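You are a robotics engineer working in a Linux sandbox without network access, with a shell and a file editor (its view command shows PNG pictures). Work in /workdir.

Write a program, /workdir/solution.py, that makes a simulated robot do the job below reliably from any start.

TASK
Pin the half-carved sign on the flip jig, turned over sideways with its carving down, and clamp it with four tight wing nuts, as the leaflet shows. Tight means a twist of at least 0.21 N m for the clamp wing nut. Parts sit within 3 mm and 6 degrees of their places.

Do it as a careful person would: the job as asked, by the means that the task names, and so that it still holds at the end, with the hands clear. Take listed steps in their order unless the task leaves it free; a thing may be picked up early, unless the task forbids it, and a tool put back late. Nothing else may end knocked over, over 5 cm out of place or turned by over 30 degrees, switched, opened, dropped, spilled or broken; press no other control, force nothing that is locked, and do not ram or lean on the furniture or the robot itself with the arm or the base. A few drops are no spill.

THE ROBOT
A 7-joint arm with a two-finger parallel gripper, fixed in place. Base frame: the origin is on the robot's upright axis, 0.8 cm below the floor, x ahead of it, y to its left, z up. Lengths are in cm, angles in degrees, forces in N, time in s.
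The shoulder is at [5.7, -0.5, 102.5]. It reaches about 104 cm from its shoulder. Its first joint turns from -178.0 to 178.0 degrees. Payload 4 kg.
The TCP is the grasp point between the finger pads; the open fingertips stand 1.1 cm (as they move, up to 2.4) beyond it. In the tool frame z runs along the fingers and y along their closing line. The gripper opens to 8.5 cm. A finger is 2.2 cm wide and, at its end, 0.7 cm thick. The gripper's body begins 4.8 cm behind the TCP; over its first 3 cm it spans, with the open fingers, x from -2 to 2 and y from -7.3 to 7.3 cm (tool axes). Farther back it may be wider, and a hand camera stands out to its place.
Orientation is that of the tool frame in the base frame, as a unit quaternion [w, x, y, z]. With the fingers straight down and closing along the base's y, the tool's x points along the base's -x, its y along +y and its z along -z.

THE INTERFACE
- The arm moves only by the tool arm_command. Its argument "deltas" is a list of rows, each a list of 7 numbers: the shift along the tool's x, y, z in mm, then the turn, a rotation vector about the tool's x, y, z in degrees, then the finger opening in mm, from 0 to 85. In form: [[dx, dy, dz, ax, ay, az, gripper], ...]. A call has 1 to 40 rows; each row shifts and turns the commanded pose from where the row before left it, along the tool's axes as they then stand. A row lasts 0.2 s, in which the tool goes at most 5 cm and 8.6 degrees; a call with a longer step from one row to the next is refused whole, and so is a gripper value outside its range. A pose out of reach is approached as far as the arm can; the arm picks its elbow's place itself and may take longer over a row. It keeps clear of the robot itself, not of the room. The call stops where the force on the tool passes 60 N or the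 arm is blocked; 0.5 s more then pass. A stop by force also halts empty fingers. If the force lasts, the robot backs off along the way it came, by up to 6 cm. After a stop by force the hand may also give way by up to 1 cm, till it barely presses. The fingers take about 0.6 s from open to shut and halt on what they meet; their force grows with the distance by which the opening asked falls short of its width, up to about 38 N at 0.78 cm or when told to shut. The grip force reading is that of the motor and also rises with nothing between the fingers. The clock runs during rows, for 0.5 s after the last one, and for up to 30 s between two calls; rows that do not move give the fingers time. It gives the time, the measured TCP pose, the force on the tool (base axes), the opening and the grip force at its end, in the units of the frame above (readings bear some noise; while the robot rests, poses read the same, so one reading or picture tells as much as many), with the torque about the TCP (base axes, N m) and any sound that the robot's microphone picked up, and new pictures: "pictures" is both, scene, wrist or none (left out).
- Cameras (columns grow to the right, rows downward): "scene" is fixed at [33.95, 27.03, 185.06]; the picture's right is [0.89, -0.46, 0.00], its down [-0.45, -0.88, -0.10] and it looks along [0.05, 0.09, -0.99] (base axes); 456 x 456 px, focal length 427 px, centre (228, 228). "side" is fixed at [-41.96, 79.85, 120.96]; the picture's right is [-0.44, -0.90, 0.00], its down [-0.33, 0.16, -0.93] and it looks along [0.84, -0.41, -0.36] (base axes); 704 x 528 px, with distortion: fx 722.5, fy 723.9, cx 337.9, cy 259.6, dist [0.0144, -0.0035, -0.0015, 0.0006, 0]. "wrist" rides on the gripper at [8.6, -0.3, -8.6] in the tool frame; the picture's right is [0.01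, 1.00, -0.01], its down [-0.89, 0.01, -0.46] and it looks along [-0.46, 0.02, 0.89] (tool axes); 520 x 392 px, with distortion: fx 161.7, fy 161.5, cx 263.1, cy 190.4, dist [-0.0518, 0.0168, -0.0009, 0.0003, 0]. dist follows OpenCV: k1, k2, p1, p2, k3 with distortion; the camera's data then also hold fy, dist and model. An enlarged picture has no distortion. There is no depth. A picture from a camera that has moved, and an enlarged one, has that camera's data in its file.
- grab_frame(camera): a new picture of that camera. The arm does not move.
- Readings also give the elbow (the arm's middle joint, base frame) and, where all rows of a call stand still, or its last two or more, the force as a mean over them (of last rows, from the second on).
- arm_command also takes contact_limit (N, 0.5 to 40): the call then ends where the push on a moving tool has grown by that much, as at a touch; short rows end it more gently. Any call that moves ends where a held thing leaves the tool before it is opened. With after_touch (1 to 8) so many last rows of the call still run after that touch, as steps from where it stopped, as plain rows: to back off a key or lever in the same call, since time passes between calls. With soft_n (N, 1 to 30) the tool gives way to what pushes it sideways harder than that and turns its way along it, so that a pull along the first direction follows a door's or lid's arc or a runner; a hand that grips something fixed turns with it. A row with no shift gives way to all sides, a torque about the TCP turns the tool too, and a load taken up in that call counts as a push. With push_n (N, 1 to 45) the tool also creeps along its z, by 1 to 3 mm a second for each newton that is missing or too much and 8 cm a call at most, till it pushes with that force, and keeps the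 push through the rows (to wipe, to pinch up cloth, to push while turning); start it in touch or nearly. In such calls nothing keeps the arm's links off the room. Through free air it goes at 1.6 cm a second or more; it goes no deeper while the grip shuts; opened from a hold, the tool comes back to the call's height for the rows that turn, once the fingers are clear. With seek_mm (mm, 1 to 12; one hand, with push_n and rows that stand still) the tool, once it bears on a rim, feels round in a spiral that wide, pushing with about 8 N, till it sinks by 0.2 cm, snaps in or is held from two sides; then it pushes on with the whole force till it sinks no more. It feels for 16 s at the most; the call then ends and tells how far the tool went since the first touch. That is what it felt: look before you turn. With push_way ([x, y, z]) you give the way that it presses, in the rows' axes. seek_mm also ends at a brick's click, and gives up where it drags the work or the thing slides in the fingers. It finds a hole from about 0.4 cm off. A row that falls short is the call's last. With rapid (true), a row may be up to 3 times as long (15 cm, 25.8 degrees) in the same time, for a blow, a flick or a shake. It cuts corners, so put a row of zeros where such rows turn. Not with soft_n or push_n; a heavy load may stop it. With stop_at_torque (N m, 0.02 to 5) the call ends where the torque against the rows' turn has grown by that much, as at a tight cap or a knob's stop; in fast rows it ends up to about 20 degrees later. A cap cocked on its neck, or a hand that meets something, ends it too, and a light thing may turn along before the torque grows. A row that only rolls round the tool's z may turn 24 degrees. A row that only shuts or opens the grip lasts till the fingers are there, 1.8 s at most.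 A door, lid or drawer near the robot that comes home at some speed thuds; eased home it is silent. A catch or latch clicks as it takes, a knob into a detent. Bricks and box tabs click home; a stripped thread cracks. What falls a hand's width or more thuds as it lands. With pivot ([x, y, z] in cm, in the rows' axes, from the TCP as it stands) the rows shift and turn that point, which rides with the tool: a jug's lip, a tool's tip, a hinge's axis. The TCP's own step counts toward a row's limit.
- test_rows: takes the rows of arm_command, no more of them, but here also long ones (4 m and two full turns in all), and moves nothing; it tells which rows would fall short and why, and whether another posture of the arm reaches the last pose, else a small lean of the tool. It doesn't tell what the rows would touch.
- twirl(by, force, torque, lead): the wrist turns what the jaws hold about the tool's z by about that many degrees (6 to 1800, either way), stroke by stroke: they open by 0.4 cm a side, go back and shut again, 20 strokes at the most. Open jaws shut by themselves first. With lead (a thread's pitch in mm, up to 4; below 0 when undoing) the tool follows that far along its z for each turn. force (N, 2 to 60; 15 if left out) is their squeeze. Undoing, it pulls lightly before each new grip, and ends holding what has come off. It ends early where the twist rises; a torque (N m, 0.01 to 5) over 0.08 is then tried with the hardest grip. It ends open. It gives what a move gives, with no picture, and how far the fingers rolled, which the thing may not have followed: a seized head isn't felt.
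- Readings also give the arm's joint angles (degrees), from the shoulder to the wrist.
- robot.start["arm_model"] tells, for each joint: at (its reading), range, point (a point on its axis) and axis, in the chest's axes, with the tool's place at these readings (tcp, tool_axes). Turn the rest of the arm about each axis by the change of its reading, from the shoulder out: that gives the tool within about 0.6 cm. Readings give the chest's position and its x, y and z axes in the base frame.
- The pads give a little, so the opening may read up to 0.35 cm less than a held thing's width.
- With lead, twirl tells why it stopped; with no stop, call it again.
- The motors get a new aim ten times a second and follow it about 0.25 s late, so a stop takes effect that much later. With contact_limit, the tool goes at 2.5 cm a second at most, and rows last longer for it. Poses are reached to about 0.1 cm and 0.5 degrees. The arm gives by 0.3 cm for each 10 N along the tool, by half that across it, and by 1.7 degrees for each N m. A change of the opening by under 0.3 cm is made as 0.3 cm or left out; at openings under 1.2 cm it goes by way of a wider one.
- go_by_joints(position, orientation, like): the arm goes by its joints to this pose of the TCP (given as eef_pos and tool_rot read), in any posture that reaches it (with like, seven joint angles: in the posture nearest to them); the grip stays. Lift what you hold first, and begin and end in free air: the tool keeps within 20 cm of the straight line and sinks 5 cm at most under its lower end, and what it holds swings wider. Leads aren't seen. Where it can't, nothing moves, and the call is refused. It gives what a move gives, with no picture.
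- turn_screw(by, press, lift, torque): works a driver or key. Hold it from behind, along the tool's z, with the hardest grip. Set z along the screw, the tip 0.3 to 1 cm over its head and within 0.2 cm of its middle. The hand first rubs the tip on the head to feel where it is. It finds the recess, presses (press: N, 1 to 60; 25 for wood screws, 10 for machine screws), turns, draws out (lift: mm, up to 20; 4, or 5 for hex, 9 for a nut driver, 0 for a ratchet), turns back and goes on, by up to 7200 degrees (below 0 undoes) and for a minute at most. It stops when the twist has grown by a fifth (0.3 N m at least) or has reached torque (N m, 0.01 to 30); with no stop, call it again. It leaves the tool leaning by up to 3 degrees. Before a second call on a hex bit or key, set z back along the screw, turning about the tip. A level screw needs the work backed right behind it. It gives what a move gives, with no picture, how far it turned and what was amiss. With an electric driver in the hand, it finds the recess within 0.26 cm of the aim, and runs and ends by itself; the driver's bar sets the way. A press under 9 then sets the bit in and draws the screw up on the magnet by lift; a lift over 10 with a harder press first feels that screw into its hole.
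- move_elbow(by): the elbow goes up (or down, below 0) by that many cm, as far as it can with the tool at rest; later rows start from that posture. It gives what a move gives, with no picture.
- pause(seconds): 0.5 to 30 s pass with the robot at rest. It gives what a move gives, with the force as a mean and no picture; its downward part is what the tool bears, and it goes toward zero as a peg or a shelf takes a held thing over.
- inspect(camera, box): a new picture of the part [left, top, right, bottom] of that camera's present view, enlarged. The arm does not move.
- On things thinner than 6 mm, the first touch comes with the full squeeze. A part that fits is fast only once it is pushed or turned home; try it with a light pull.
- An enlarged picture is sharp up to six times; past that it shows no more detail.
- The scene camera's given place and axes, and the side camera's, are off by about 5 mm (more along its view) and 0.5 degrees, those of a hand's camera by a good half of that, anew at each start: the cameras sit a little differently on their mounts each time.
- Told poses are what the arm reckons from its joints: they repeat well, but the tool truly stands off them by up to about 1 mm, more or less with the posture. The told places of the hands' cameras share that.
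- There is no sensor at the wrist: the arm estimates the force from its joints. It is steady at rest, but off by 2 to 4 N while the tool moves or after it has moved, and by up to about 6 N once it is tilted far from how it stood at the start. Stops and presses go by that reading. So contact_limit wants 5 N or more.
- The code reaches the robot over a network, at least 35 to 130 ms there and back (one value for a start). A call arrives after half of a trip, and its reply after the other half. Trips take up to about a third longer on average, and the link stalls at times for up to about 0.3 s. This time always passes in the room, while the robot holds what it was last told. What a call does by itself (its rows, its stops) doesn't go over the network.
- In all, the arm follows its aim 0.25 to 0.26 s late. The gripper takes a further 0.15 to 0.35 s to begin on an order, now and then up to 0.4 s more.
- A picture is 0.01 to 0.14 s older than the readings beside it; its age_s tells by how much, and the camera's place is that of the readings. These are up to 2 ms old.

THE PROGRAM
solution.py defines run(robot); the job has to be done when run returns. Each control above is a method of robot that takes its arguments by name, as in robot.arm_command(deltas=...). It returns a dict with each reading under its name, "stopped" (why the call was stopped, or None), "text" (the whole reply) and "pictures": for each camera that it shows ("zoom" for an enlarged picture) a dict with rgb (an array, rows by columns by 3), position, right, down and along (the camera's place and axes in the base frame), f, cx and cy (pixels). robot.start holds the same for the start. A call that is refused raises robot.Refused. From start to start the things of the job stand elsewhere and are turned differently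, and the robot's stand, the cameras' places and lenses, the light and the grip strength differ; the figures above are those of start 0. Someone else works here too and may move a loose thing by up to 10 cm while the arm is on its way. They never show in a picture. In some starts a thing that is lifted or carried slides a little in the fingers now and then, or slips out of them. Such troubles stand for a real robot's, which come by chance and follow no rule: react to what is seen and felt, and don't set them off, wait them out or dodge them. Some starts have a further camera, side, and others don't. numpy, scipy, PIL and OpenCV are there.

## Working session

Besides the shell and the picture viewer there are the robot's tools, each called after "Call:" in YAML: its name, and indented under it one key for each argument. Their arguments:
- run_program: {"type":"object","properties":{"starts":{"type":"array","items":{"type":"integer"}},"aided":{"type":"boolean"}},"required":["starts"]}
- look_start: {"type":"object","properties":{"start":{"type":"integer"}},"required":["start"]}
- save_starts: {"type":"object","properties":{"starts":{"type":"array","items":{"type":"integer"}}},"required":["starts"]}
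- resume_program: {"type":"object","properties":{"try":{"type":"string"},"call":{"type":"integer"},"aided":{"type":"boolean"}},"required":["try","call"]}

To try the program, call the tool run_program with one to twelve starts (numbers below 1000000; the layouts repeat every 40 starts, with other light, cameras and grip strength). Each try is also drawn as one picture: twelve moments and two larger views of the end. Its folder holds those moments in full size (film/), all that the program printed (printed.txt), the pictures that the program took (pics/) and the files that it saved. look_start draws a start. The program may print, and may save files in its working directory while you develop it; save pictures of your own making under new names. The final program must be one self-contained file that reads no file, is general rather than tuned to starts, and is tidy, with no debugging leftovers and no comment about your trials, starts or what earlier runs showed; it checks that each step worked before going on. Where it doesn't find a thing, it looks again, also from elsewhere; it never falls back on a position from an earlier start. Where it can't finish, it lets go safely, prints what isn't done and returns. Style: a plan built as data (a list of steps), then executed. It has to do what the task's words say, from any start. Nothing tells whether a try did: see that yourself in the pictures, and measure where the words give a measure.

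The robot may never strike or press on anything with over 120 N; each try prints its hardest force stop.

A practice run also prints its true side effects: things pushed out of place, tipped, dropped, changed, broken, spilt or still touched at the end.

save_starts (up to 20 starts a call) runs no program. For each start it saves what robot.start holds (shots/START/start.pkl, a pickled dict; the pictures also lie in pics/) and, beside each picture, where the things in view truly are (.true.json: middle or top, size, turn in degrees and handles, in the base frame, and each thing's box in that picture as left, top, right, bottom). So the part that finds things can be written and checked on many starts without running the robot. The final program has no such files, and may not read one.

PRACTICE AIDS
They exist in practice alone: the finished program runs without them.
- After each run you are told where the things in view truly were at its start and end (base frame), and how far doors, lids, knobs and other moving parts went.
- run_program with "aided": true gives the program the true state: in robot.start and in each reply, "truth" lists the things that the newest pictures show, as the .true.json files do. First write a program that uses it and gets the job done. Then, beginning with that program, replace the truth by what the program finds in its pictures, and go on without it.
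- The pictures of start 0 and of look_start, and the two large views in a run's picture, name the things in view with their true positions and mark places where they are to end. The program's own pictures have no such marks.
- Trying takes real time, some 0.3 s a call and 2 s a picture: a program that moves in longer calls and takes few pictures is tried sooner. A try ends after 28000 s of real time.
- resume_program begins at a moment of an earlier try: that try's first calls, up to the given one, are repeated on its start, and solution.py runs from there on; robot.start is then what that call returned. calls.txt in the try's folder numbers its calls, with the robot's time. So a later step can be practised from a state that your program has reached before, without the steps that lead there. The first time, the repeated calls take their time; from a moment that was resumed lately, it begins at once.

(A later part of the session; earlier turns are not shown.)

Call:
run_program:
  starts: [4,7,10,16,44,47,52,9]
  aided: true

```text
start 4: the program ran to its end; ended at 120 s after 94 calls; force stops 0; side effects: none; picture: runs/008_start4/film.png
truly, at the start (base frame, cm): flip jig middle [41.4, 38.4, 79.4], turned -54.0 degrees; half-carved sign middle [26.0, 65.4, 81.0], turned -152.0 degrees; dowel pin middle [46.5, 15.9, 77.6], turned -35.0 degrees; dowel pin middle [52.0, 7.9, 77.6], turned 18.0 degrees; toe clamp middle [51.6, 30.6, 76.5], turned -67.0 degrees; toe clamp middle [63.4, 14.0, 77.8], turned -72.0 degrees; toe clamp middle [77.0, 22.9, 76.2], turned 69.0 degrees; toe clamp middle [72.3, 17.6, 77.8], turned -17.0 degrees; clamp wing nut middle [43.0, 24.3, 75.6], turned -154.0 degrees; clamp wing nut middle [63.9, 25.4,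 77.5], turned -85.0 degrees; clamp wing nut middle [67.7, 22.8, 77.5], turned 10.0 degrees; clamp wing nut middle [53.5, 3.5, 77.5], turned 62.0 degrees; clamp board middle [58.6, 18.3, 75.8], turned -56.0 degrees
truly, at the end (base frame, cm): flip jig middle [41.4, 38.4, 79.4], turned -54.0 degrees; half-carved sign middle [26.0, 65.4, 81.0], turned -152.0 degrees; dowel pin middle [46.5, 15.9, 77.6], turned -35.0 degrees; dowel pin middle [52.0, 7.9, 77.6], turned 18.0 degrees; toe clamp middle [51.6, 30.6, 76.5], turned -67.0 degrees; toe clamp middle [63.4, 14.0, 77.8], turned -72.0 degrees; toe clamp middle [77.0, 22.9, 76.2], turned 69.0 degrees; toe clamp middle [72.3, 17.6, 77.8], turned -17.0 degrees; clamp wing nut middle [43.0, 24.3, 75.6], turned -154.0 degrees; clamp wing nut middle [63.9, 25.4, 77.5], turned -85.0 degrees; clamp wing nut middle [67.7, 22.8, 77.5], turned 10.0 degrees; clamp wing nut middle [53.5, 3.5, 77.5], turned 62.0 degrees; batten board middle [28.1, 64.4, 77.6], turned -63.0 degrees; leaflet middle [70.3, 54.6, 88.2], turned -63.0 degrees; clamp board middle [58.6, 18.3, 75.8], turned -56.0 degrees

start 7: the program ran to its end; ended at 132 s after 92 calls; force stops 0; side effects: none; picture: runs/008_start7/film.png
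truly, at the start (base frame, cm): flip jig middle [50.3, 28.3, 77.4], turned -46.0 degrees; half-carved sign middle [46.6, 56.6, 79.7], turned -55.0 degrees; dowel pin middle [57.0, 1.3, 75.8], turned 165.0 degrees; dowel pin middle [61.2, -6.0, 75.8], turned 125.0 degrees; toe clamp middle [69.3, 10.1, 75.9], turned -33.0 degrees; toe clamp middle [71.1, 1.2, 75.9], turned -109.0 degrees; toe clamp middle [84.3, 5.2, 74.3], turned 20.0 degrees; toe clamp middle [76.6, 5.0, 75.9], turned 78.0 degrees; clamp wing nut middle [58.5, -10.3, 74.0], turned -112.0 degrees; clamp wing nut middle [53.4, 4.2, 75.6], turned -127.0 degrees; clamp wing nut middle [68.7, -8.7, 74.7], turned 71.0 degrees; clamp wing nut middle [80.5, -7.8, 74.0], turned 65.0 degrees; clamp board middle [67.7, 2.6, 74.2], turned -60.0 degrees
truly, at the end (base frame, cm): flip jig middle [50.3, 28.3, 77.4], turned -46.0 degrees; half-carved sign middle [46.6, 56.6, 79.7], turned -55.0 degrees; dowel pin middle [57.0, 1.3, 75.8], turned 165.0 degrees; dowel pin middle [61.2, -6.0, 75.8], turned 125.0 degrees; toe clamp middle [69.3, 10.1, 75.9], turned -33.0 degrees; toe clamp middle [71.1, 1.2, 75.9], turned -109.0 degrees; toe clamp middle [84.3, 5.2, 74.3], turned 20.0 degrees; toe clamp middle [76.6, 5.0, 75.9], turned 78.0 degrees; clamp wing nut middle [58.5, -10.3, 74.0], turned -112.0 degrees; clamp wing nut middle [53.4, 4.2, 75.6], turned -127.0 degrees; clamp wing nut middle [68.7, -8.7, 74.7], turned 71.0 degrees; clamp wing nut middle [80.5, -7.8, 74.0], turned 65.0 degrees; batten board middle [46.7, 55.2, 76.3], turned -82.0 degrees; leaflet middle [82.4, 44.0, 86.7], turned -63.0 degrees

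start 10: the program crashed; ended at 94 s after 78 calls; force stops 0; side effects: none; picture: runs/008_start10/film.png
truly, at the start (base frame, cm): flip jig middle [38.1, 41.7, 77.9], turned -39.0 degrees; half-carved sign middle [8.3, 55.2, 79.7], turned -176.0 degrees; dowel pin middle [48.0, 22.4, 76.2], turned 127.0 degrees; dowel pin middle [55.4, 16.9, 76.2], turned -10.0 degrees; toe clamp middle [56.8, 24.0, 76.3], turned 151.0 degrees; toe clamp middle [69.6, 26.5, 76.3], turned 50.0 degrees; toe clamp middle [64.9, 36.7, 76.3], turned 138.0 degrees; toe clamp middle [68.8, 17.0, 74.6], turned 54.0 degrees; clamp wing nut middle [44.3, 17.8, 74.3], turned 142.0 degrees; clamp wing nut middle [49.8, 19.9, 76.0], turned 3.0 degrees; clamp wing nut middle [74.7, 27.5, 74.3], turned -140.0 degrees; clamp wing nut middle [60.3, 11.7, 74.3], turned 92.0 degrees; batten board middle [10.5, 54.8, 76.3], turned -56.0 degrees
truly, at the end (base frame, cm): flip jig middle [38.1, 41.7, 77.9], turned -39.0 degrees; half-carved sign middle [8.3, 55.2, 79.7], turned -176.0 degrees; dowel pin middle [48.0, 22.4, 76.2], turned 127.0 degrees; dowel pin middle [55.4, 16.9, 76.2], turned -10.0 degrees; toe clamp middle [56.8, 24.0, 76.3], turned 151.0 degrees; toe clamp middle [69.6, 26.5, 76.3], turned 50.0 degrees; toe clamp middle [64.9, 36.7, 76.3], turned 138.0 degrees; toe clamp middle [68.8, 17.0, 74.6], turned 54.0 degrees; clamp wing nut middle [44.3, 17.8, 74.3], turned 142.0 degrees; clamp wing nut middle [49.8, 19.9, 76.0], turned 3.0 degrees; clamp wing nut middle [74.7, 27.5, 74.3], turned -140.0 degrees; clamp wing nut middle [60.3, 11.7, 74.3], turned 92.0 degrees; batten board middle [10.5, 54.8, 76.3], turned -56.0 degrees; clamp board middle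 [58.1, 28.3, 74.5], turned -37.0 degrees
Traceback (most recent call last):
  File "solution.py", line 743, in run
    a.travel(pose,96); shot('batten',a.wrist,P-Z*3,12)
    ~~~~~~~~^^^^^^^^^
  File "solution.py", line 668, in travel
    self.swing_to(above)
    ~~~~~~~~~~~~~^^^^^^^
  File "solution.py", line 662, in swing_to
    self.move(goal)
    ~~~~~~~~~^^^^^^
  File "solution.py", line 630, in move
    raise Trouble("the arm fell short of a pose")
<run_path>.Trouble: the arm fell short of a pose

start 16: the program crashed; ended at 126 s after 94 calls; force stops 0; side effects: none; picture: runs/008_start16/film.png
truly, at the start (base frame, cm): flip jig middle [39.3, 31.3, 77.6], turned 109.0 degrees; half-carved sign middle [19.9, 50.6, 80.0], turned -43.0 degrees; dowel pin middle [48.5, 9.3, 75.9], turned -58.0 degrees; dowel pin middle [53.5, 2.0, 75.9], turned 59.0 degrees; toe clamp middle [58.4, 18.5, 76.1], turned -165.0 degrees; toe clamp middle [64.8, 0.3, 74.4], turned 117.0 degrees; toe clamp middle [77.2, 8.6, 74.7], turned -143.0 degrees; toe clamp middle [57.0, 5.1, 76.1], turned 49.0 degrees; clamp wing nut middle [51.8, 11.7, 75.8], turned 8.0 degrees; clamp wing nut middle [48.4, 5.4, 75.8], turned 38.0 degrees; clamp wing nut middle [53.6, -6.6, 74.1], turned -8.0 degrees; clamp wing nut middle [72.1, 1.1, 74.1], turned 99.0 degrees; clamp board middle [59.5, 11.5, 74.3], turned -55.0 degrees
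truly, at the end (base frame, cm): flip jig middle [39.3, 31.3, 77.6], turned 109.0 degrees; half-carved sign middle [19.9, 50.6, 80.0], turned -43.0 degrees; dowel pin middle [48.5, 9.3, 75.9], turned -58.0 degrees; dowel pin middle [53.5, 2.0, 75.9], turned 59.0 degrees; toe clamp middle [58.4, 18.5, 76.1], turned -165.0 degrees; toe clamp middle [64.8, 0.3, 74.4], turned 117.0 degrees; toe clamp middle [77.2, 8.6, 74.7], turned -143.0 degrees; toe clamp middle [57.0, 5.1, 76.1], turned 49.0 degrees; clamp wing nut middle [51.8, 11.7, 75.8], turned 8.0 degrees; clamp wing nut middle [48.4, 5.4, 75.8], turned 38.0 degrees; clamp wing nut middle [53.6, -6.6, 74.1], turned -8.0 degrees; clamp wing nut middle [72.1, 1.1, 74.1], turned 99.0 degrees; clamp board middle [59.5, 11.5, 74.3], turned -55.0 degrees; batten board middle [21.6, 50.3, 76.4], turned -49.0 degrees
Traceback (most recent call last):
  File "solution.py", line 743, in run
    a.travel(pose,96); shot('batten',a.wrist,P-Z*3,12)
    ~~~~~~~~^^^^^^^^^
  File "solution.py", line 668, in travel
    self.swing_to(above)
    ~~~~~~~~~~~~~^^^^^^^
  File "solution.py", line 662, in swing_to
    self.move(goal)
    ~~~~~~~~~^^^^^^
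  File "solution.py", line 630, in move
    raise Trouble("the arm fell short of a pose")
<run_path>.Trouble: the arm fell short of a pose

start 44: the program ran to its end; ended at 127 s after 93 calls; force stops 0; side effects: none; picture: runs/008_start44/film.png
truly, at the start (base frame, cm): flip jig middle [41.4, 38.4, 79.4], turned -54.0 degrees; half-carved sign middle [26.0, 65.4, 81.0], turned -152.0 degrees; dowel pin middle [46.5, 15.9, 77.6], turned -35.0 degrees; dowel pin middle [52.0, 7.9, 77.6], turned 18.0 degrees; toe clamp middle [50.9, 30.4, 76.5], turned 136.0 degrees; toe clamp middle [63.4, 14.0, 77.8], turned -72.0 degrees; toe clamp middle [76.8, 23.0, 76.2], turned 71.0 degrees; toe clamp middle [72.3, 17.6, 77.8], turned -17.0 degrees; clamp wing nut middle [43.6, 22.4, 76.4], turned -147.0 degrees; clamp wing nut middle [63.9, 25.4, 77.5], turned -85.0 degrees; clamp wing nut middle [67.7, 22.8, 77.5], turned 10.0 degrees; clamp wing nut middle [53.5, 3.5, 77.5], turned 62.0 degrees; clamp board middle [58.6, 18.3, 75.8], turned -56.0 degrees
truly, at the end (base frame, cm): flip jig middle [41.4, 38.4, 79.4], turned -54.0 degrees; half-carved sign middle [26.0, 65.4, 81.0], turned -152.0 degrees; dowel pin middle [46.5, 15.9, 77.6], turned -35.0 degrees; dowel pin middle [52.0, 7.9, 77.6], turned 18.0 degrees; toe clamp middle [50.9, 30.4, 76.5], turned 136.0 degrees; toe clamp middle [63.4, 14.0, 77.8], turned -72.0 degrees; toe clamp middle [76.8, 23.0, 76.2], turned 71.0 degrees; toe clamp middle [72.3, 17.6, 77.8], turned -17.0 degrees; clamp wing nut middle [43.6, 22.4, 76.4], turned -147.0 degrees; clamp wing nut middle [63.9, 25.4, 77.5], turned -85.0 degrees; clamp wing nut middle [67.7, 22.8, 77.5], turned 10.0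 degrees; clamp wing nut middle [53.5, 3.5, 77.5], turned 62.0 degrees; batten board middle [28.1, 64.4, 77.6], turned -63.0 degrees; leaflet middle [70.3, 54.6, 88.2], turned -63.0 degrees; clamp board middle [58.6, 18.3, 75.8], turned -56.0 degrees

start 47: the program ran to its end; ended at 132 s after 92 calls; force stops 0; side effects: none; picture: runs/008_start47/film.png
truly, at the start (base frame, cm): flip jig middle [50.3, 28.3, 77.4], turned -46.0 degrees; half-carved sign middle [46.6, 56.6, 79.7], turned -55.0 degrees; dowel pin middle [57.0, 1.3, 75.8], turned 165.0 degrees; dowel pin middle [61.2, -6.0, 75.8], turned 125.0 degrees; toe clamp middle [69.3, 10.1, 75.9], turned -33.0 degrees; toe clamp middle [71.1, 1.2, 75.9], turned -109.0 degrees; toe clamp middle [84.3, 5.2, 74.3], turned 20.0 degrees; toe clamp middle [76.6, 5.0, 75.9], turned 78.0 degrees; clamp wing nut middle [58.5, -10.3, 74.0], turned -112.0 degrees; clamp wing nut middle [53.4, 4.2, 75.6], turned -127.0 degrees; clamp wing nut middle [67.8, -9.6, 74.6], turned -171.0 degrees; clamp wing nut middle [80.5, -7.8, 74.0], turned 65.0 degrees; clamp board middle [67.7, 2.6, 74.2], turned -60.0 degrees
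truly, at the end (base frame, cm): flip jig middle [50.3, 28.3, 77.4], turned -46.0 degrees; half-carved sign middle [46.6, 56.6, 79.7], turned -55.0 degrees; dowel pin middle [57.0, 1.3, 75.8], turned 165.0 degrees; dowel pin middle [61.2, -6.0, 75.8], turned 125.0 degrees; toe clamp middle [69.3, 10.1, 75.9], turned -33.0 degrees; toe clamp middle [71.1, 1.2, 75.9], turned -109.0 degrees; toe clamp middle [84.3, 5.2, 74.3], turned 20.0 degrees; toe clamp middle [76.6, 5.0, 75.9], turned 78.0 degrees; clamp wing nut middle [58.5, -10.3, 74.0], turned -112.0 degrees; clamp wing nut middle [53.4, 4.2, 75.6], turned -127.0 degrees; clamp wing nut middle [67.8, -9.6, 74.6], turned -171.0 degrees; clamp wing nut middle [80.5, -7.8, 74.0], turned 65.0 degrees; batten board middle [46.7, 55.2, 76.3], turned -82.0 degrees; leaflet middle [82.4, 44.0, 86.7], turned -63.0 degrees; clamp board middle [67.7, 2.6, 74.2], turned -60.0 degrees

start 52: the program crashed; ended at 113 s after 78 calls; force stops 0; side effects: none; picture: runs/008_start52/film.png
truly, at the start (base frame, cm): flip jig middle [43.9, 33.8, 77.4], turned -37.0 degrees; half-carved sign middle [28.8, 55.5, 79.5], turned 54.0 degrees; dowel pin middle [47.7, 7.7, 75.6], turned -148.0 degrees; dowel pin middle [54.6, 1.4, 75.6], turned -166.0 degrees; toe clamp middle [58.7, 18.7, 75.8], turned -59.0 degrees; toe clamp middle [65.5, 14.9, 75.8], turned -52.0 degrees; toe clamp middle [74.1, 14.8, 75.8], turned 115.0 degrees; toe clamp middle [65.3, -0.6, 74.6], turned -54.0 degrees; clamp wing nut middle [49.5, 16.6, 75.5], turned 35.0 degrees; clamp wing nut middle [44.3, 9.8, 75.5], turned 163.0 degrees; clamp wing nut middle [60.3, 4.2, 75.5], turned -161.0 degrees; clamp wing nut middle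 [73.2, 7.8, 73.7], turned -65.0 degrees; batten board middle [28.8, 57.6, 76.0], turned -37.0 degrees
truly, at the end (base frame, cm): flip jig middle [43.9, 33.8, 77.4], turned -37.0 degrees; half-carved sign middle [28.8, 55.5, 79.5], turned 54.0 degrees; dowel pin middle [47.7, 7.7, 75.6], turned -148.0 degrees; dowel pin middle [54.6, 1.4, 75.6], turned -166.0 degrees; toe clamp middle [58.7, 18.7, 75.8], turned -59.0 degrees; toe clamp middle [65.5, 14.9, 75.8], turned -52.0 degrees; toe clamp middle [74.1, 14.8, 75.8], turned 115.0 degrees; toe clamp middle [65.3, -0.6, 74.6], turned -54.0 degrees; clamp wing nut middle [49.5, 16.6, 75.5], turned 35.0 degrees; clamp wing nut middle [44.3, 9.8, 75.5], turned 163.0 degrees; clamp wing nut middle [60.3, 4.2, 75.5], turned -161.0 degrees; clamp wing nut middle [73.2, 7.8, 73.7], turned -65.0 degrees; batten board middle [28.8, 57.6, 76.0], turned -37.0 degrees; clamp board middle [58.5, 12.6, 73.9], turned -43.0 degrees
Traceback (most recent call last):
  File "solution.py", line 743, in run
    a.travel(pose,96); shot('batten',a.wrist,P-Z*3,12)
    ~~~~~~~~^^^^^^^^^
  File "solution.py", line 668, in travel
    self.swing_to(above)
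    ~~~~~~~~~~~~~^^^^^^^
  File "solution.py", line 662, in swing_to
    self.move(goal)
    ~~~~~~~~~^^^^^^
  File "solution.py", line 630, in move
    raise Trouble("the arm fell short of a pose")
<run_path>.Trouble: the arm fell short of a pose

start 9: the program ran to its end; ended at 148 s after 93 calls; force stops 0; side effects: none; picture: runs/008_start9/film.png
truly, at the start (base frame, cm): flip jig middle [26.3, 54.1, 77.8], turned -35.0 degrees; half-carved sign middle [6.5, 68.0, 79.7], turned -105.0 degrees; dowel pin middle [38.2, 34.5, 76.1], turned 179.0 degrees; dowel pin middle [45.7, 29.1, 76.1], turned 43.0 degrees; toe clamp middle [43.3, 47.5, 76.2], turned -37.0 degrees; toe clamp middle [60.1, 36.3, 75.6], turned -176.0 degrees; toe clamp middle [50.3, 52.3, 76.2], turned -9.0 degrees; toe clamp middle [62.7, 44.3, 76.2], turned -18.0 degrees; clamp wing nut middle [38.9, 30.3, 75.9], turned -13.0 degrees; clamp wing nut middle [48.1, 40.9, 75.9], turned 15.0 degrees; clamp wing nut middle [52.4, 29.7, 75.9], turned 158.0 degrees; clamp wing nut middle [52.9, 40.3, 75.9], turned -6.0 degrees; batten board middle [5.3, 67.8, 76.3], turned -16.0 degrees
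truly, at the end (base frame, cm): flip jig middle [26.3, 54.1, 77.8], turned -35.0 degrees; half-carved sign middle [6.5, 68.0, 79.7], turned -105.0 degrees; dowel pin middle [38.2, 34.5, 76.1], turned 179.0 degrees; dowel pin middle [45.7, 29.1, 76.1], turned 43.0 degrees; toe clamp middle [43.3, 47.5, 76.2], turned -37.0 degrees; toe clamp middle [60.1, 36.3, 75.6], turned -176.0 degrees; toe clamp middle [50.3, 52.3, 76.2], turned -9.0 degrees; toe clamp middle [62.7, 44.3, 76.2], turned -18.0 degrees; clamp wing nut middle [38.9, 30.3, 75.9], turned -13.0 degrees; clamp wing nut middle [48.1, 40.9, 75.9], turned 15.0 degrees; clamp wing nut middle [52.4, 29.7, 75.9], turned 158.0 degrees; clamp wing nut middle [52.9, 40.3, 75.9], turned -6.0 degrees; batten board middle [5.3, 67.8, 76.3], turned -16.0 degrees; leaflet middle [49.4, 71.7, 86.8], turned -34.0 degrees; clamp board middle [48.3, 40.6, 74.4], turned -36.0 degrees
```

```bash
cd /workdir && ls -la . src exp tools runs | head -120 && wc -l src/* exp/* tools/*
```

```text
.:
total 112
drwxr-xr-x 10 agent agent  4096 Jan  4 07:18 .
drwxr-xr-x 22 root  root   4096 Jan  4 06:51 ..
-rw-r--r--  1 agent agent   283 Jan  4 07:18 build.py
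-rw-r--r--  1 agent agent 29550 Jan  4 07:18 core.py
drwxr-xr-x  2 agent agent  4096 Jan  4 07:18 exp
drwxr-xr-x  2 agent agent  4096 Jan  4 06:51 pics
drwxr-xr-x 16 agent agent  4096 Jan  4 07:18 runs
drwxr-xr-x 42 agent agent  4096 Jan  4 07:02 shots
-rw-r--r--  1 agent agent 33555 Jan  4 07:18 solution.py
drwxr-xr-x  2 agent agent  4096 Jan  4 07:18 src
drwxr-xr-x  3 agent agent  4096 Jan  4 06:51 start0
drwxr-xr-x  2 agent agent  4096 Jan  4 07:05 tools
drwxr-xr-x  2 agent agent  4096 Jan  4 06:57 view

exp:
total 20
drwxr-xr-x  2 agent agent 4096 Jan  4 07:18 .
drwxr-xr-x 10 agent agent 4096 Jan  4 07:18 ..
-rw-r--r--  1 agent agent 1890 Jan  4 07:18 collect.py
-rw-r--r--  1 agent agent 2113 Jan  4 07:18 devbase.py
-rw-r--r--  1 agent agent 3905 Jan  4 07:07 lib0.py

runs:
total 64
drwxr-xr-x 16 agent agent 4096 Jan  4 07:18 .
drwxr-xr-x 10 agent agent 4096 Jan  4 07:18 ..
drwxr-xr-x  4 agent agent 4096 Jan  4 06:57 002_start0
drwxr-xr-x  4 agent agent 4096 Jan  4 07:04 004_start0
drwxr-xr-x  4 agent agent 4096 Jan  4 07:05 005_start1
drwxr-xr-x  4 agent agent 4096 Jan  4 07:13 006_start1
drwxr-xr-x  4 agent agent 4096 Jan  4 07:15 007_start0
drwxr-xr-x  4 agent agent 4096 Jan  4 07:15 007_start9
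drwxr-xr-x  4 agent agent 4096 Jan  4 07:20 008_start10
drwxr-xr-x  4 agent agent 4096 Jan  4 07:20 008_start16
drwxr-xr-x  4 agent agent 4096 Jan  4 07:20 008_start4
drwxr-xr-x  4 agent agent 4096 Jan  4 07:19 008_start44
drwxr-xr-x  4 agent agent 4096 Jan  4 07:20 008_start47
drwxr-xr-x  4 agent agent 4096 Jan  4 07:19 008_start52
drwxr-xr-x  4 agent agent 4096 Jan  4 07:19 008_start7
drwxr-xr-x  4 agent agent 4096 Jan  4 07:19 008_start9

src:
total 44
drwxr-xr-x  2 agent agent  4096 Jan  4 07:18 .
drwxr-xr-x 10 agent agent  4096 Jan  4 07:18 ..
-rw-r--r--  1 agent agent   667 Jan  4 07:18 00_head.py
-rw-r--r--  1 agent agent  6958 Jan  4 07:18 10_geometry.py
-rw-r--r--  1 agent agent  3439 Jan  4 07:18 20_models.py
-rw-r--r--  1 agent agent 10456 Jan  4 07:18 30_vision.py
-rw-r--r--  1 agent agent  8030 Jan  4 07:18 40_arm.py

tools:
total 20
drwxr-xr-x  2 agent agent 4096 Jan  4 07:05 .
drwxr-xr-x 10 agent agent 4096 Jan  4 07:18 ..
-rw-r--r--  1 agent agent  873 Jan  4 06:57 mont.py
-rw-r--r--  1 agent agent 1244 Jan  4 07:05 pic.py
-rw-r--r--  1 agent agent 1015 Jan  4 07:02 truth.py
   20 src/00_head.py
  204 src/10_geometry.py
   76 src/20_models.py
  212 src/30_vision.py
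  165 src/40_arm.py
   32 exp/collect.py
   34 exp/devbase.py
   71 exp/lib0.py
   16 tools/mont.py
   24 tools/pic.py
   16 tools/truth.py
  870 total
```

```bash
cd /workdir && cat src/00_head.py src/10_geometry.py src/20_models.py
```

```text
"""Pin a half-carved sign on its flip jig, carving down, and clamp it with four wing nuts.

Every thing of the job has a small solid model. Things are found, and each step is checked, by
fitting the edges of these models to the pictures; the same models keep the hand clear of the
things. Lengths are in cm, angles in degrees, and a pose is a 4 x 4 matrix in the base frame.
"""
from collections import namedtuple
from functools import lru_cache
from itertools import product

import cv2
import numpy as np
from scipy.spatial import ConvexHull
from scipy.spatial.transform import Rotation


class Trouble(Exception):
    """A step did not come out as it should."""


# ---------------------------------------------------------------- geometry

X, Y, Z = np.eye(3)
norm = np.linalg.norm
inv = np.linalg.inv


def unit(v):
    return v / (norm(v, axis=-1, keepdims=True) + 1e-12)


def wrap(angle, period=360):
    return (angle + period / 2) % period - period / 2


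def heading(v):
    return np.degrees(np.arctan2(v[1], v[0]))


def toward(angle):
    return np.array([np.cos(np.radians(angle)), np.sin(np.radians(angle)), 0.0])


def angle_between(a, b):
    return np.degrees(np.arctan2(norm(np.cross(a, b)), a @ b))


def frame(rotation, origin):
    pose = np.eye(4)
    pose[:3, :3], pose[:3, 3] = rotation, origin
    return pose


def shift(v):
    return frame(np.eye(3), v)


def turn(axis, angle, about=(0, 0, 0)):
    rotation = cv2.Rodrigues(unit(np.asarray(axis, float)) * np.radians(angle))[0]
    return frame(rotation, about - rotation @ about)


def swing(a, b, about=(0, 0, 0)):
    """The shortest turn that takes direction a to direction b."""
    return turn(np.cross(a, b), angle_between(a, b), about)


def turn_vector(a, b):
    """The turn from pose a to pose b in the axes of a, in degrees."""
    return Rotation.from_matrix(a[:3, :3].T @ b[:3, :3]).as_rotvec(degrees=True)


def apply(pose, points):
    return np.asarray(points) @ pose[:3, :3].T + pose[:3, 3]


def standing(origin, yaw):
    return shift(origin) @ turn(Z, yaw)


def box(xs, ys, zs):
    return np.array(list(product(xs, ys, zs)), float)


def both(half):
    return -half, half


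def arc(radius, centre, start=0, stop=360, steps=24):
    return np.array([centre + radius * toward(a) for a in np.linspace(start, stop, steps + 1)])


def lathe(profile, x=0.0, y=0.0, steps=24):
    """The corners of a round solid with this profile of (radius, height) pairs."""
    return np.vstack([arc(r, (x, y, z), steps=steps)[:-1] for r, z in profile])


def closed(points):
    return np.vstack([points, points[:1]])


def spaced(a, b, step):
    """Evenly spaced points on the line from a to b."""
    count = max(1, round(norm(b - a) / step))
    return a + np.outer((np.arange(count) + 0.5) / count, b - a)


class Shape:
    """Convex solids, and lines drawn on their faces as (points, face normal)."""

    def __init__(self, solids, lines=(), step=0.3):
        hulls = [ConvexHull(solid) for solid in solids]
        self.solids = [hull.points[hull.vertices] for hull in hulls]
        self.planes = [np.unique(hull.equations.round(6), axis=0) for hull in hulls]
        self.corners = np.vstack(self.solids)
        self.middle = (self.corners.min(0) + self.corners.max(0)) / 2
        self.radius = norm(self.corners - self.middle, axis=1).max()
        rows = []
        for k, hull in enumerate(hulls):
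            normals = hull.equations[:, :3]
            own = np.vstack([
                self.edge(*hull.points[np.intersect1d(hull.simplices[i], hull.simplices[j])],
                          normals[i], normals[j], step)
                for i, near in enumerate(hull.neighbors) for j in near
                if i < j and normals[i] @ normals[j] < 0.9999])
            rows.append(own[self.distance(own[:, :3], skip=k) > 0.005])
        for points, normal in lines:
            rows += [self.edge(a, b, normal, normal, step) for a, b in zip(points, points[1:])]
        self.points, self.tangents, self.left, self.right, share = np.split(np.vstack(rows), [3, 6, 9, 12], 1)
        self.share = share[:, 0]
        self.sharp = np.abs(np.sum(self.left * self.right, axis=1) - 0.85) > 0.1499

    @staticmethod
    def edge(a, b, left, right, step):
        """Samples of an edge: point, tangent, the normals on its two sides, share of the length."""
        points = spaced(a, b, step)
        rest = np.r_[unit(b - a), left, right, np.sqrt(norm(b - a) / len(points) / step)]
        return np.hstack([points, np.tile(rest, (len(points), 1))])

    def distance(self, points, skip=None):
        nearest = np.full(len(points), np.inf)
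        for k, planes in enumerate(self.planes):
            if k != skip:
                nearest = np.minimum(nearest, (points @ planes[:, :3].T + planes[:, 3]).max(axis=1))
        return nearest

    def hides(self, points, eye):
        """Which of the points lie behind a solid, as seen from the eye."""
        hidden = np.zeros(len(points), bool)
        for planes in self.planes:
            outside = points @ planes[:, :3].T + planes[:, 3] + 0.01
            rate = planes[:, :3] @ eye + planes[:, 3] + 0.01 - outside + 1e-12
            crossing = -outside / rate
            enter = np.where(rate < 0, crossing, 0).max(axis=1, initial=0)
            hidden |= enter < np.where(rate > 0, crossing, 1).min(axis=1, initial=1)
        return hidden

    def seen_from(self, eye):
        """The numbers of the edge samples that show from the eye."""
        sight = eye - self.points
        left, right = np.sum(sight * self.left, axis=1) > 0, np.sum(sight * self.right, axis=1) > 0
        facing = np.flatnonzero((left ^ right) | (left & self.sharp))
        return facing[~self.hides(self.points[facing], eye)]


class Thing:
    """A shape at a pose and a scale, with a score of how well the pictures bear that out."""

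    def __init__(self, shape, pose, scale=1.0):
        self.shape, self.pose, self.scale, self.score = shape, pose, scale, 0.0

    def at(self, pose):
        return Thing(self.shape, pose, self.scale)

    @property
    def origin(self):
        return self.pose[:3, 3]

    @property
    def middle(self):
        return self.to_base(self.shape.middle)

    @property
    def corners(self):
        return self.to_base(self.shape.corners)

    @property
    def radius(self):
        return self.shape.radius * self.scale

    @property
    def tilt(self):
        return angle_between(self.pose[:3, 2], Z)

    def to_base(self, points):
        return apply(self.pose, np.asarray(points) * self.scale)

    def to_own(self, points):
        return (points - self.origin) @ self.pose[:3, :3] / self.scale

    def place(self, point):
        """The pose with this thing's axes at one of its points."""
        return frame(self.pose[:3, :3], self.to_base(point))

    def distance(self, points):
        return self.shape.distance(self.to_own(points)) * self.scale

    def hides(self, points, eye):
        hidden = np.zeros(len(points), bool)
        near = norm(np.cross(unit(points - eye), self.middle - eye), axis=1) < self.radius
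        if near.any():
            hidden[near] = self.shape.hides(self.to_own(points[near]), self.to_own(eye))
        return hidden

    def seen_from(self, eye, screens=()):
        chosen = self.shape.seen_from(self.to_own(eye))
        for screen in screens:
            chosen = chosen[~screen.hides(self.to_base(self.shape.points[chosen]), eye)]
        return chosen

    def edges(self, chosen):
        return self.to_base(self.shape.points[chosen]), self.shape.tangents[chosen] @ self.pose[:3, :3].T


# ---------------------------------------------------------------- models, at scale 1

JIG_HEIGHT = 5.6
RISER_HALF_WIDTH = 5.6
STUD_HEIGHT = 2.8
STUDS = [(3.8, 10.0), (-3.8, 10.0), (3.8, -10.0), (-3.8, -10.0)]
HOLES = [(0.0, 6.6), (0.0, -6.6)]
ARROWS = [(7.75, -10.2, -3.8), (-7.75, -10.2, -3.8)]
SIGN_HALF = (8.0, 7.5, 0.6)
PIN_LENGTH = 4.0
PIN_DEPTH = 1.2
CLAMP_HALF_WIDTH, CLAMP_HALF_LENGTH, CLAMP_HEIGHT = 1.48, 3.3, 1.95
NUT_FLANGE, NUT_WING, NUT_HEIGHT = 1.2, 1.46, 1.28
PITCH = 0.125
BOARD_HEIGHT = 1.7
BOARD_HOLES = [(4.5, -10.5), (-4.5, -10.5)]
PAD_HALF_WIDTH = 1.1

JIG = Shape(
    [box(both(10), both(14), (-JIG_HEIGHT, -3.8)), box(both(RISER_HALF_WIDTH), both(13.6), (-3.8, 0))]
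    + [lathe([(0.39, 0), (0.39, STUD_HEIGHT - 0.12), (0.32, STUD_HEIGHT)], x, y, 12) for x, y in STUDS],
    [(arc(0.31, (x, y, 0)), Z) for x, y in HOLES], step=0.5)

SIGN = Shape(
    [box(*map(both, SIGN_HALF))],
    [(arc(0.31, (x, y, side * SIGN_HALF[2]), steps=16), side * Z) for x, y in HOLES for side in (1, -1)], step=0.3)

PIN = Shape([lathe([(0.22, 0), (0.3, 0.2), (0.3, PIN_LENGTH - 0.2), (0.22, PIN_LENGTH)], steps=16)], step=0.1)

CLAMP = Shape(
    [box(both(CLAMP_HALF_WIDTH), both(CLAMP_HALF_LENGTH), (1.2, CLAMP_HEIGHT)),
     box(both(CLAMP_HALF_WIDTH), (-2.8, 2.3), (0, 1.2))],
    [(closed(np.vstack([arc(0.43, (0, 1.67, z), 0, 180, 8), arc(0.43, (0, -1.67, z), 180, 360, 8)])), normal)
     for z, normal in ((CLAMP_HEIGHT, Z), (0, -Z))], step=0.17)

NUT = Shape(
    [lathe([(NUT_FLANGE, 0), (NUT_FLANGE, 0.16), (0.6, 0.4)]), lathe([(0.62, 0.3), (0.52, 1.15)], steps=16)]
    + [[(side * x, y, z) for y in both(0.2)
        for x, z in ((0.5, 0.3), (1.1, 0.2), (NUT_WING, 0.75), (NUT_WING, 1.0), (1.3, 1.24), (1.0, NUT_HEIGHT), (0.5, 1.0))]
       for side in (1, -1)],
    [(arc(0.33, (0, 0, 1.15), steps=16), Z), (arc(0.33, (0, 0, 0), steps=16), -Z)], step=0.14)

BOARD = Shape([box(both(10), both(13.5), (-BOARD_HEIGHT, 0))], step=0.6)

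LEAFLET = Shape([[(x, y + back, z) for x in both(21) for y, z in ((0, 0), (13.5, 26.5)) for back in (0, 0.3)]], step=1.0)


def fingertip(opening):
    """How far the fingertips stand beyond the TCP."""
    return np.sqrt(5.75 ** 2 - (opening / 2 - 0.55) ** 2) - 3.3


def finger_solids(opening):
    """The pad, its backing and the links of each finger, in the tool frame."""
    inner, tip = opening / 2, fingertip(opening)
    knuckle, back = 6.1 + 0.135 * opening, -6.3 - 0.27 * opening
    outline = [(inner, tip - 3.8), (inner + 2.1, tip - 4.3), (inner + 2.5 + 0.06 * opening, tip - 4.8),
               (knuckle, back + 0.3), (knuckle, back - 0.4), (4.2, -9), (0, -9), (0, -4.8)]
    finger = [box(both(PAD_HALF_WIDTH), (inner, inner + 0.7), (tip - 3.75, tip)),
              box(both(0.75), (inner + 0.7, inner + 1.3), (tip - 4.2, tip - 0.55)),
              np.array([(x, y, z) for y, z in outline for x in both(1.45 if y > inner + 2 else 1.95)])]
    return [solid * (1, side, 1) for solid in finger for side in (1, -1)]


@lru_cache(maxsize=None)
def hand_shape(opening):
    """The gripper with its cameras and the wrist."""
    body = [lathe([(4.0, -9.3), (4.0, -25)], steps=10), lathe([(4.0, -25), (5.6, -29), (5.6, -35)], steps=8),
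            box((-4.8, 11.8), both(2.2), (-12.8, -7.8)), box((3, 8.4), both(4.7), (-18, -14))]
    return Shape(finger_solids(opening) + body, step=1.5)


def pads_shape(opening):
    return Shape(finger_solids(opening)[:2], step=0.12)
```

```bash
cd /workdir && cat src/30_vision.py
```

```text
# ---------------------------------------------------------------- pictures and model fitting

class Camera:
    """A camera, with the correction of its told pose and the doubt about that pose."""

    def __init__(self, name, picture, doubt):
        self.name, self.lens, self.doubt, self.fix = name, picture, doubt, np.eye(4)

    def window(self, pose, points):
        """The box round these points in the camera's whole picture, shaped like that picture."""
        lens = self.lens
        size = np.array(lens["rgb"].shape[1::-1], float)
        seen = apply(inv(pose @ self.fix), points)
        flat = np.clip(seen[:, :2] / np.maximum(seen[:, 2:], 1), -2, 2)
        square = np.sum(flat ** 2, axis=1, keepdims=True)
        k1, k2 = lens.get("dist", (0, 0))[:2]
        pixels = np.clip(lens["f"] * flat * (1 + k1 * square + k2 * square ** 2) + (lens["cx"], lens["cy"]), 0, size)
        half = size * np.clip((np.ptp(pixels, axis=0) / size).max(), 1 / 6, 0.98) / 2
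        middle = np.clip((pixels.min(0) + pixels.max(0)) / 2, half, size - half)
        return [round(float(v)) for v in (*(middle - half), *(middle + half))]


def told_pose(picture):
    axes = np.column_stack([picture["right"], picture["down"], picture["along"]])
    return frame(Rotation.from_matrix(axes).as_matrix(), picture["position"])


def sample(image, pixels):
    pixels = pixels.astype(np.float32)
    return cv2.remap(image, pixels[..., 0], pixels[..., 1], cv2.INTER_LINEAR, borderMode=cv2.BORDER_REPLICATE)


def edge_strength(slope):
    """How surely a slope of log colour per pixel is an edge, from 0 to 1."""
    return np.clip((slope - 0.008) / 0.03, 0, 1) * (0.7 + 0.3 * np.minimum(slope / 0.2, 1))


class View:
    """A picture without distortion; screens are things that may hide others in it."""

    def __init__(self, camera, picture, screens=()):
        self.camera, self.told, self.screens = camera, told_pose(picture), list(screens)
        self.focal, self.centre = picture["f"], np.array([picture["cx"], picture["cy"]]) - 0.5
        self.tone = cv2.GaussianBlur(np.log(picture["rgb"].astype(np.float32) + 25), (0, 0), 0.8)
        self.size = np.array(self.tone.shape[1::-1])

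    @property
    def pose(self):
        return self.told @ self.camera.fix

    @property
    def eye(self):
        return self.pose[:3, 3]

    def project(self, points):
        seen = apply(inv(self.pose), points)
        return self.focal * seen[..., :2] / np.maximum(seen[..., 2:], 0.5) + self.centre

    def shows(self, points):
        pixels = self.project(points)
        return np.all((pixels > 3) & (pixels < self.size - 4), axis=-1)

    def colours(self, points):
        return sample(self.tone, self.project(points)[None])[0]

    def visible(self, thing):
        chosen = thing.seen_from(self.eye, [s for s in self.screens if s is not thing])
        return chosen[self.shows(thing.edges(chosen)[0])]

    def find_edges(self, points, tangents, reach):
        """For each model edge point: its normal in the picture, and the offset along that normal
        and the strength of the likeliest picture edge within about reach cm of it."""
        pixels = self.project(points)
        along = unit(self.project(points + 0.01 * tangents) - pixels)
        normals = along[:, ::-1] * (1, -1)
        spread = max(1.2, reach * self.focal / np.median(norm(points - self.eye, axis=1)))
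        steps = np.arange(-int(2 * spread) - 3, int(2 * spread) + 4)
        line = pixels[:, None] + steps[:, None] * normals[:, None]
        strips = [sample(self.tone, line + aside * along[:, None]) for aside in (-1.5, 0, 1.5)]
        light = np.exp(sum(strips) / 3)
        rise = norm(light[:, 2:] - light[:, :-2], axis=2) / 2
        slope = rise / light[:, 1:-1].mean(axis=2) - norm(strips[2] - strips[0], axis=2)[:, 1:-1] / 3
        before, here, after = rise[:, :-2], rise[:, 1:-1], rise[:, 2:]
        strength = edge_strength(slope[:, 1:-1]) * ((here >= before) & (here > after))
        offset = steps[2:-2] + np.clip((after - before) / (2 * (2 * here - before - after) + 1e-6), -0.5, 0.5)
        best = np.arange(len(points)), np.argmax(strength * np.exp(-0.5 * (offset / spread) ** 2), axis=1)
        return normals, offset[best], strength[best], spread

    def support(self, thing, reach=0.03):
        """The length of the thing's edges that the picture confirms, and the length that should show."""
        chosen = self.visible(thing)
        if len(chosen) == 0:
            return 0.0, 0.0
        _, offset, strength, spread = self.find_edges(*thing.edges(chosen), reach)
        share = thing.shape.share[chosen]
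        return share @ (strength * np.exp(-0.5 * (offset / spread) ** 2)), share.sum()


def slack(across=0.0, up=0.0, tilt=0.0, yaw=0.0, size=0.0):
    """How far a fit may take a pose: shifts and turns in its own axes, and a change of scale."""
    return np.array([across, across, up, *np.radians([tilt, tilt, yaw]), size])


def nudge(step):
    return frame(cv2.Rodrigues(step[3:6])[0], step[:3])


def adjust(sightings, loose, reach):
    """Fit model edges to pictures. Sightings are (thing, view) pairs; loose gives the slack of
    each thing or camera that may change; reach is how far off the edges may be at first."""
    column = {item: 7 * k for k, item in enumerate(loose)}
    room = np.concatenate(list(loose.values()))
    total = np.zeros(len(room))
    for count, width in enumerate([*np.geomspace(reach, 0.03, 7), 0.02, 0.02]):
        if count % 3 == 0:
            visible = [view.visible(thing) for thing, view in sightings]
        matrix, vector = np.eye(len(room)), -total
        for (thing, view), chosen in zip(sightings, visible):
            if len(chosen) < 4:
                continue
            points, tangents = thing.edges(chosen)
            normals, offset, strength, spread = view.find_edges(points, tangents, width)
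            seen = apply(inv(view.pose), points)
            pull = np.column_stack([normals, -np.sum(normals * seen[:, :2], axis=1) / seen[:, 2]])
            pull *= view.focal / seen[:, 2:]
            rows = np.zeros((len(points), len(room)))
            if thing in column:
                own, arm = pull @ view.pose[:3, :3].T @ thing.pose[:3, :3], thing.shape.points[chosen] * thing.scale
                rows[:, column[thing]:][:, :7] = np.column_stack([own, np.cross(arm, own), np.sum(arm * own, axis=1)])
            if view.camera in column:
                rows[:, column[view.camera]:][:, :6] = -np.column_stack([pull, np.cross(seen, pull)])
            rows *= room
            weight = strength / (1 + (1.5 * offset / spread) ** 2) ** 2 * min(1.0, 150 / len(points))
            matrix = matrix + rows.T @ (rows * weight[:, None])
            vector = vector + rows.T @ (weight * offset)
        change = np.linalg.solve(matrix, vector)
        total = total + change
        for item, k in column.items():
            step = (change * room)[k:k + 7]
            if isinstance(item, Camera):
                item.fix = item.fix @ nudge(step)
            else:
                item.pose, item.scale = item.pose @ nudge(step), item.scale * (1 + step[6])


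def rate(thing, views):
    found, expected = np.sum([view.support(thing) for view in views], axis=0)
    thing.score = found / (expected + 3)
    return thing.score


def fit(thing, views, room, reach):
    """A copy of the thing, fitted to the views and rated."""
    fitted = thing.at(thing.pose)
    adjust([(fitted, view) for view in views], {fitted: room}, reach)
    rate(fitted, views)
    return fitted


def best_of(things):
    return max(things, key=lambda thing: thing.score)


class Chart:
    """A view redrawn on a level plane, for searching it for a thing's outline."""

    DIRECTIONS = 12

    def __init__(self, view, middle, half, cell):
        self.view, self.middle, self.cell, self.count = view, middle, cell, int(half / cell)
        steps = np.arange(-self.count, self.count + 1) * cell
        self.points = middle + steps[None, :, None] * X + steps[:, None, None] * Y
        blur = 0.35 * cell * view.focal / norm(middle - view.eye)
        self.tone = sample(cv2.GaussianBlur(view.tone, (0, 0), blur), view.project(self.points))
        self.shown = view.shows(self.points)
        gx, gy = (cv2.Sobel(self.tone, -1, *order, scale=1 / 8) for order in ((1, 0), (0, 1)))
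        across = [norm(gx * way[1] - gy * way[0], axis=2).astype(np.float32)
                  for way in map(toward, np.arange(self.DIRECTIONS) * 180 / self.DIRECTIONS)]
        self.layers = []
        for k, slope in enumerate(across):
            clean = edge_strength((slope - 2.5 * across[k - self.DIRECTIONS // 2]) / 2) * self.shown
            self.layers.append(cv2.GaussianBlur(clean, (0, 0), 0.7))

    def flatten(self, points):
        """Chart cells (column, row) at which these points show."""
        eye = self.view.eye
        hit = eye + (points - eye) * (self.middle[2] - eye[2]) / (points[:, 2:] - eye[2])
        return (hit - self.middle)[:, :2] / self.cell + self.count

    def slide(self, thing, span):
        """A copy of the thing, slid level by up to span to where its outline matches best."""
        chosen = thing.seen_from(self.view.eye)
        lengths = np.cumsum(thing.shape.share[chosen] ** 2)
        points, tangents = thing.edges(chosen[np.searchsorted(lengths, np.linspace(0, lengths[-1], 110)[:-1])])
        cells = self.flatten(points)
        layers = np.round(heading((self.flatten(points + 0.01 * tangents) - cells).T) * self.DIRECTIONS / 180)
        reach = int(span / self.cell)
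        total = np.zeros((2 * reach + 1,) * 2, np.float32)
        for (u, v), k in zip(np.round(cells).astype(int), layers.astype(int) % self.DIRECTIONS):
            if reach <= min(u, v) and max(u, v) <= 2 * self.count - reach:
                total += self.layers[k][v - reach:v + reach + 1, u - reach:u + reach + 1]
        _, peak, _, (u, v) = cv2.minMaxLoc(total)
        height = (self.view.eye[2] - points[:, 2].mean()) / (self.view.eye[2] - self.middle[2])
        found = thing.at(shift(np.array([u - reach, v - reach, 0]) * self.cell * height) @ thing.pose)
        found.score = peak / len(cells)
        return found

    def search(self, guesses, span, keep):
        """The best matches among the guesses, each slid to its best place."""
        return sorted((self.slide(guess, span) for guess in guesses), key=lambda thing: -thing.score)[:keep]
```

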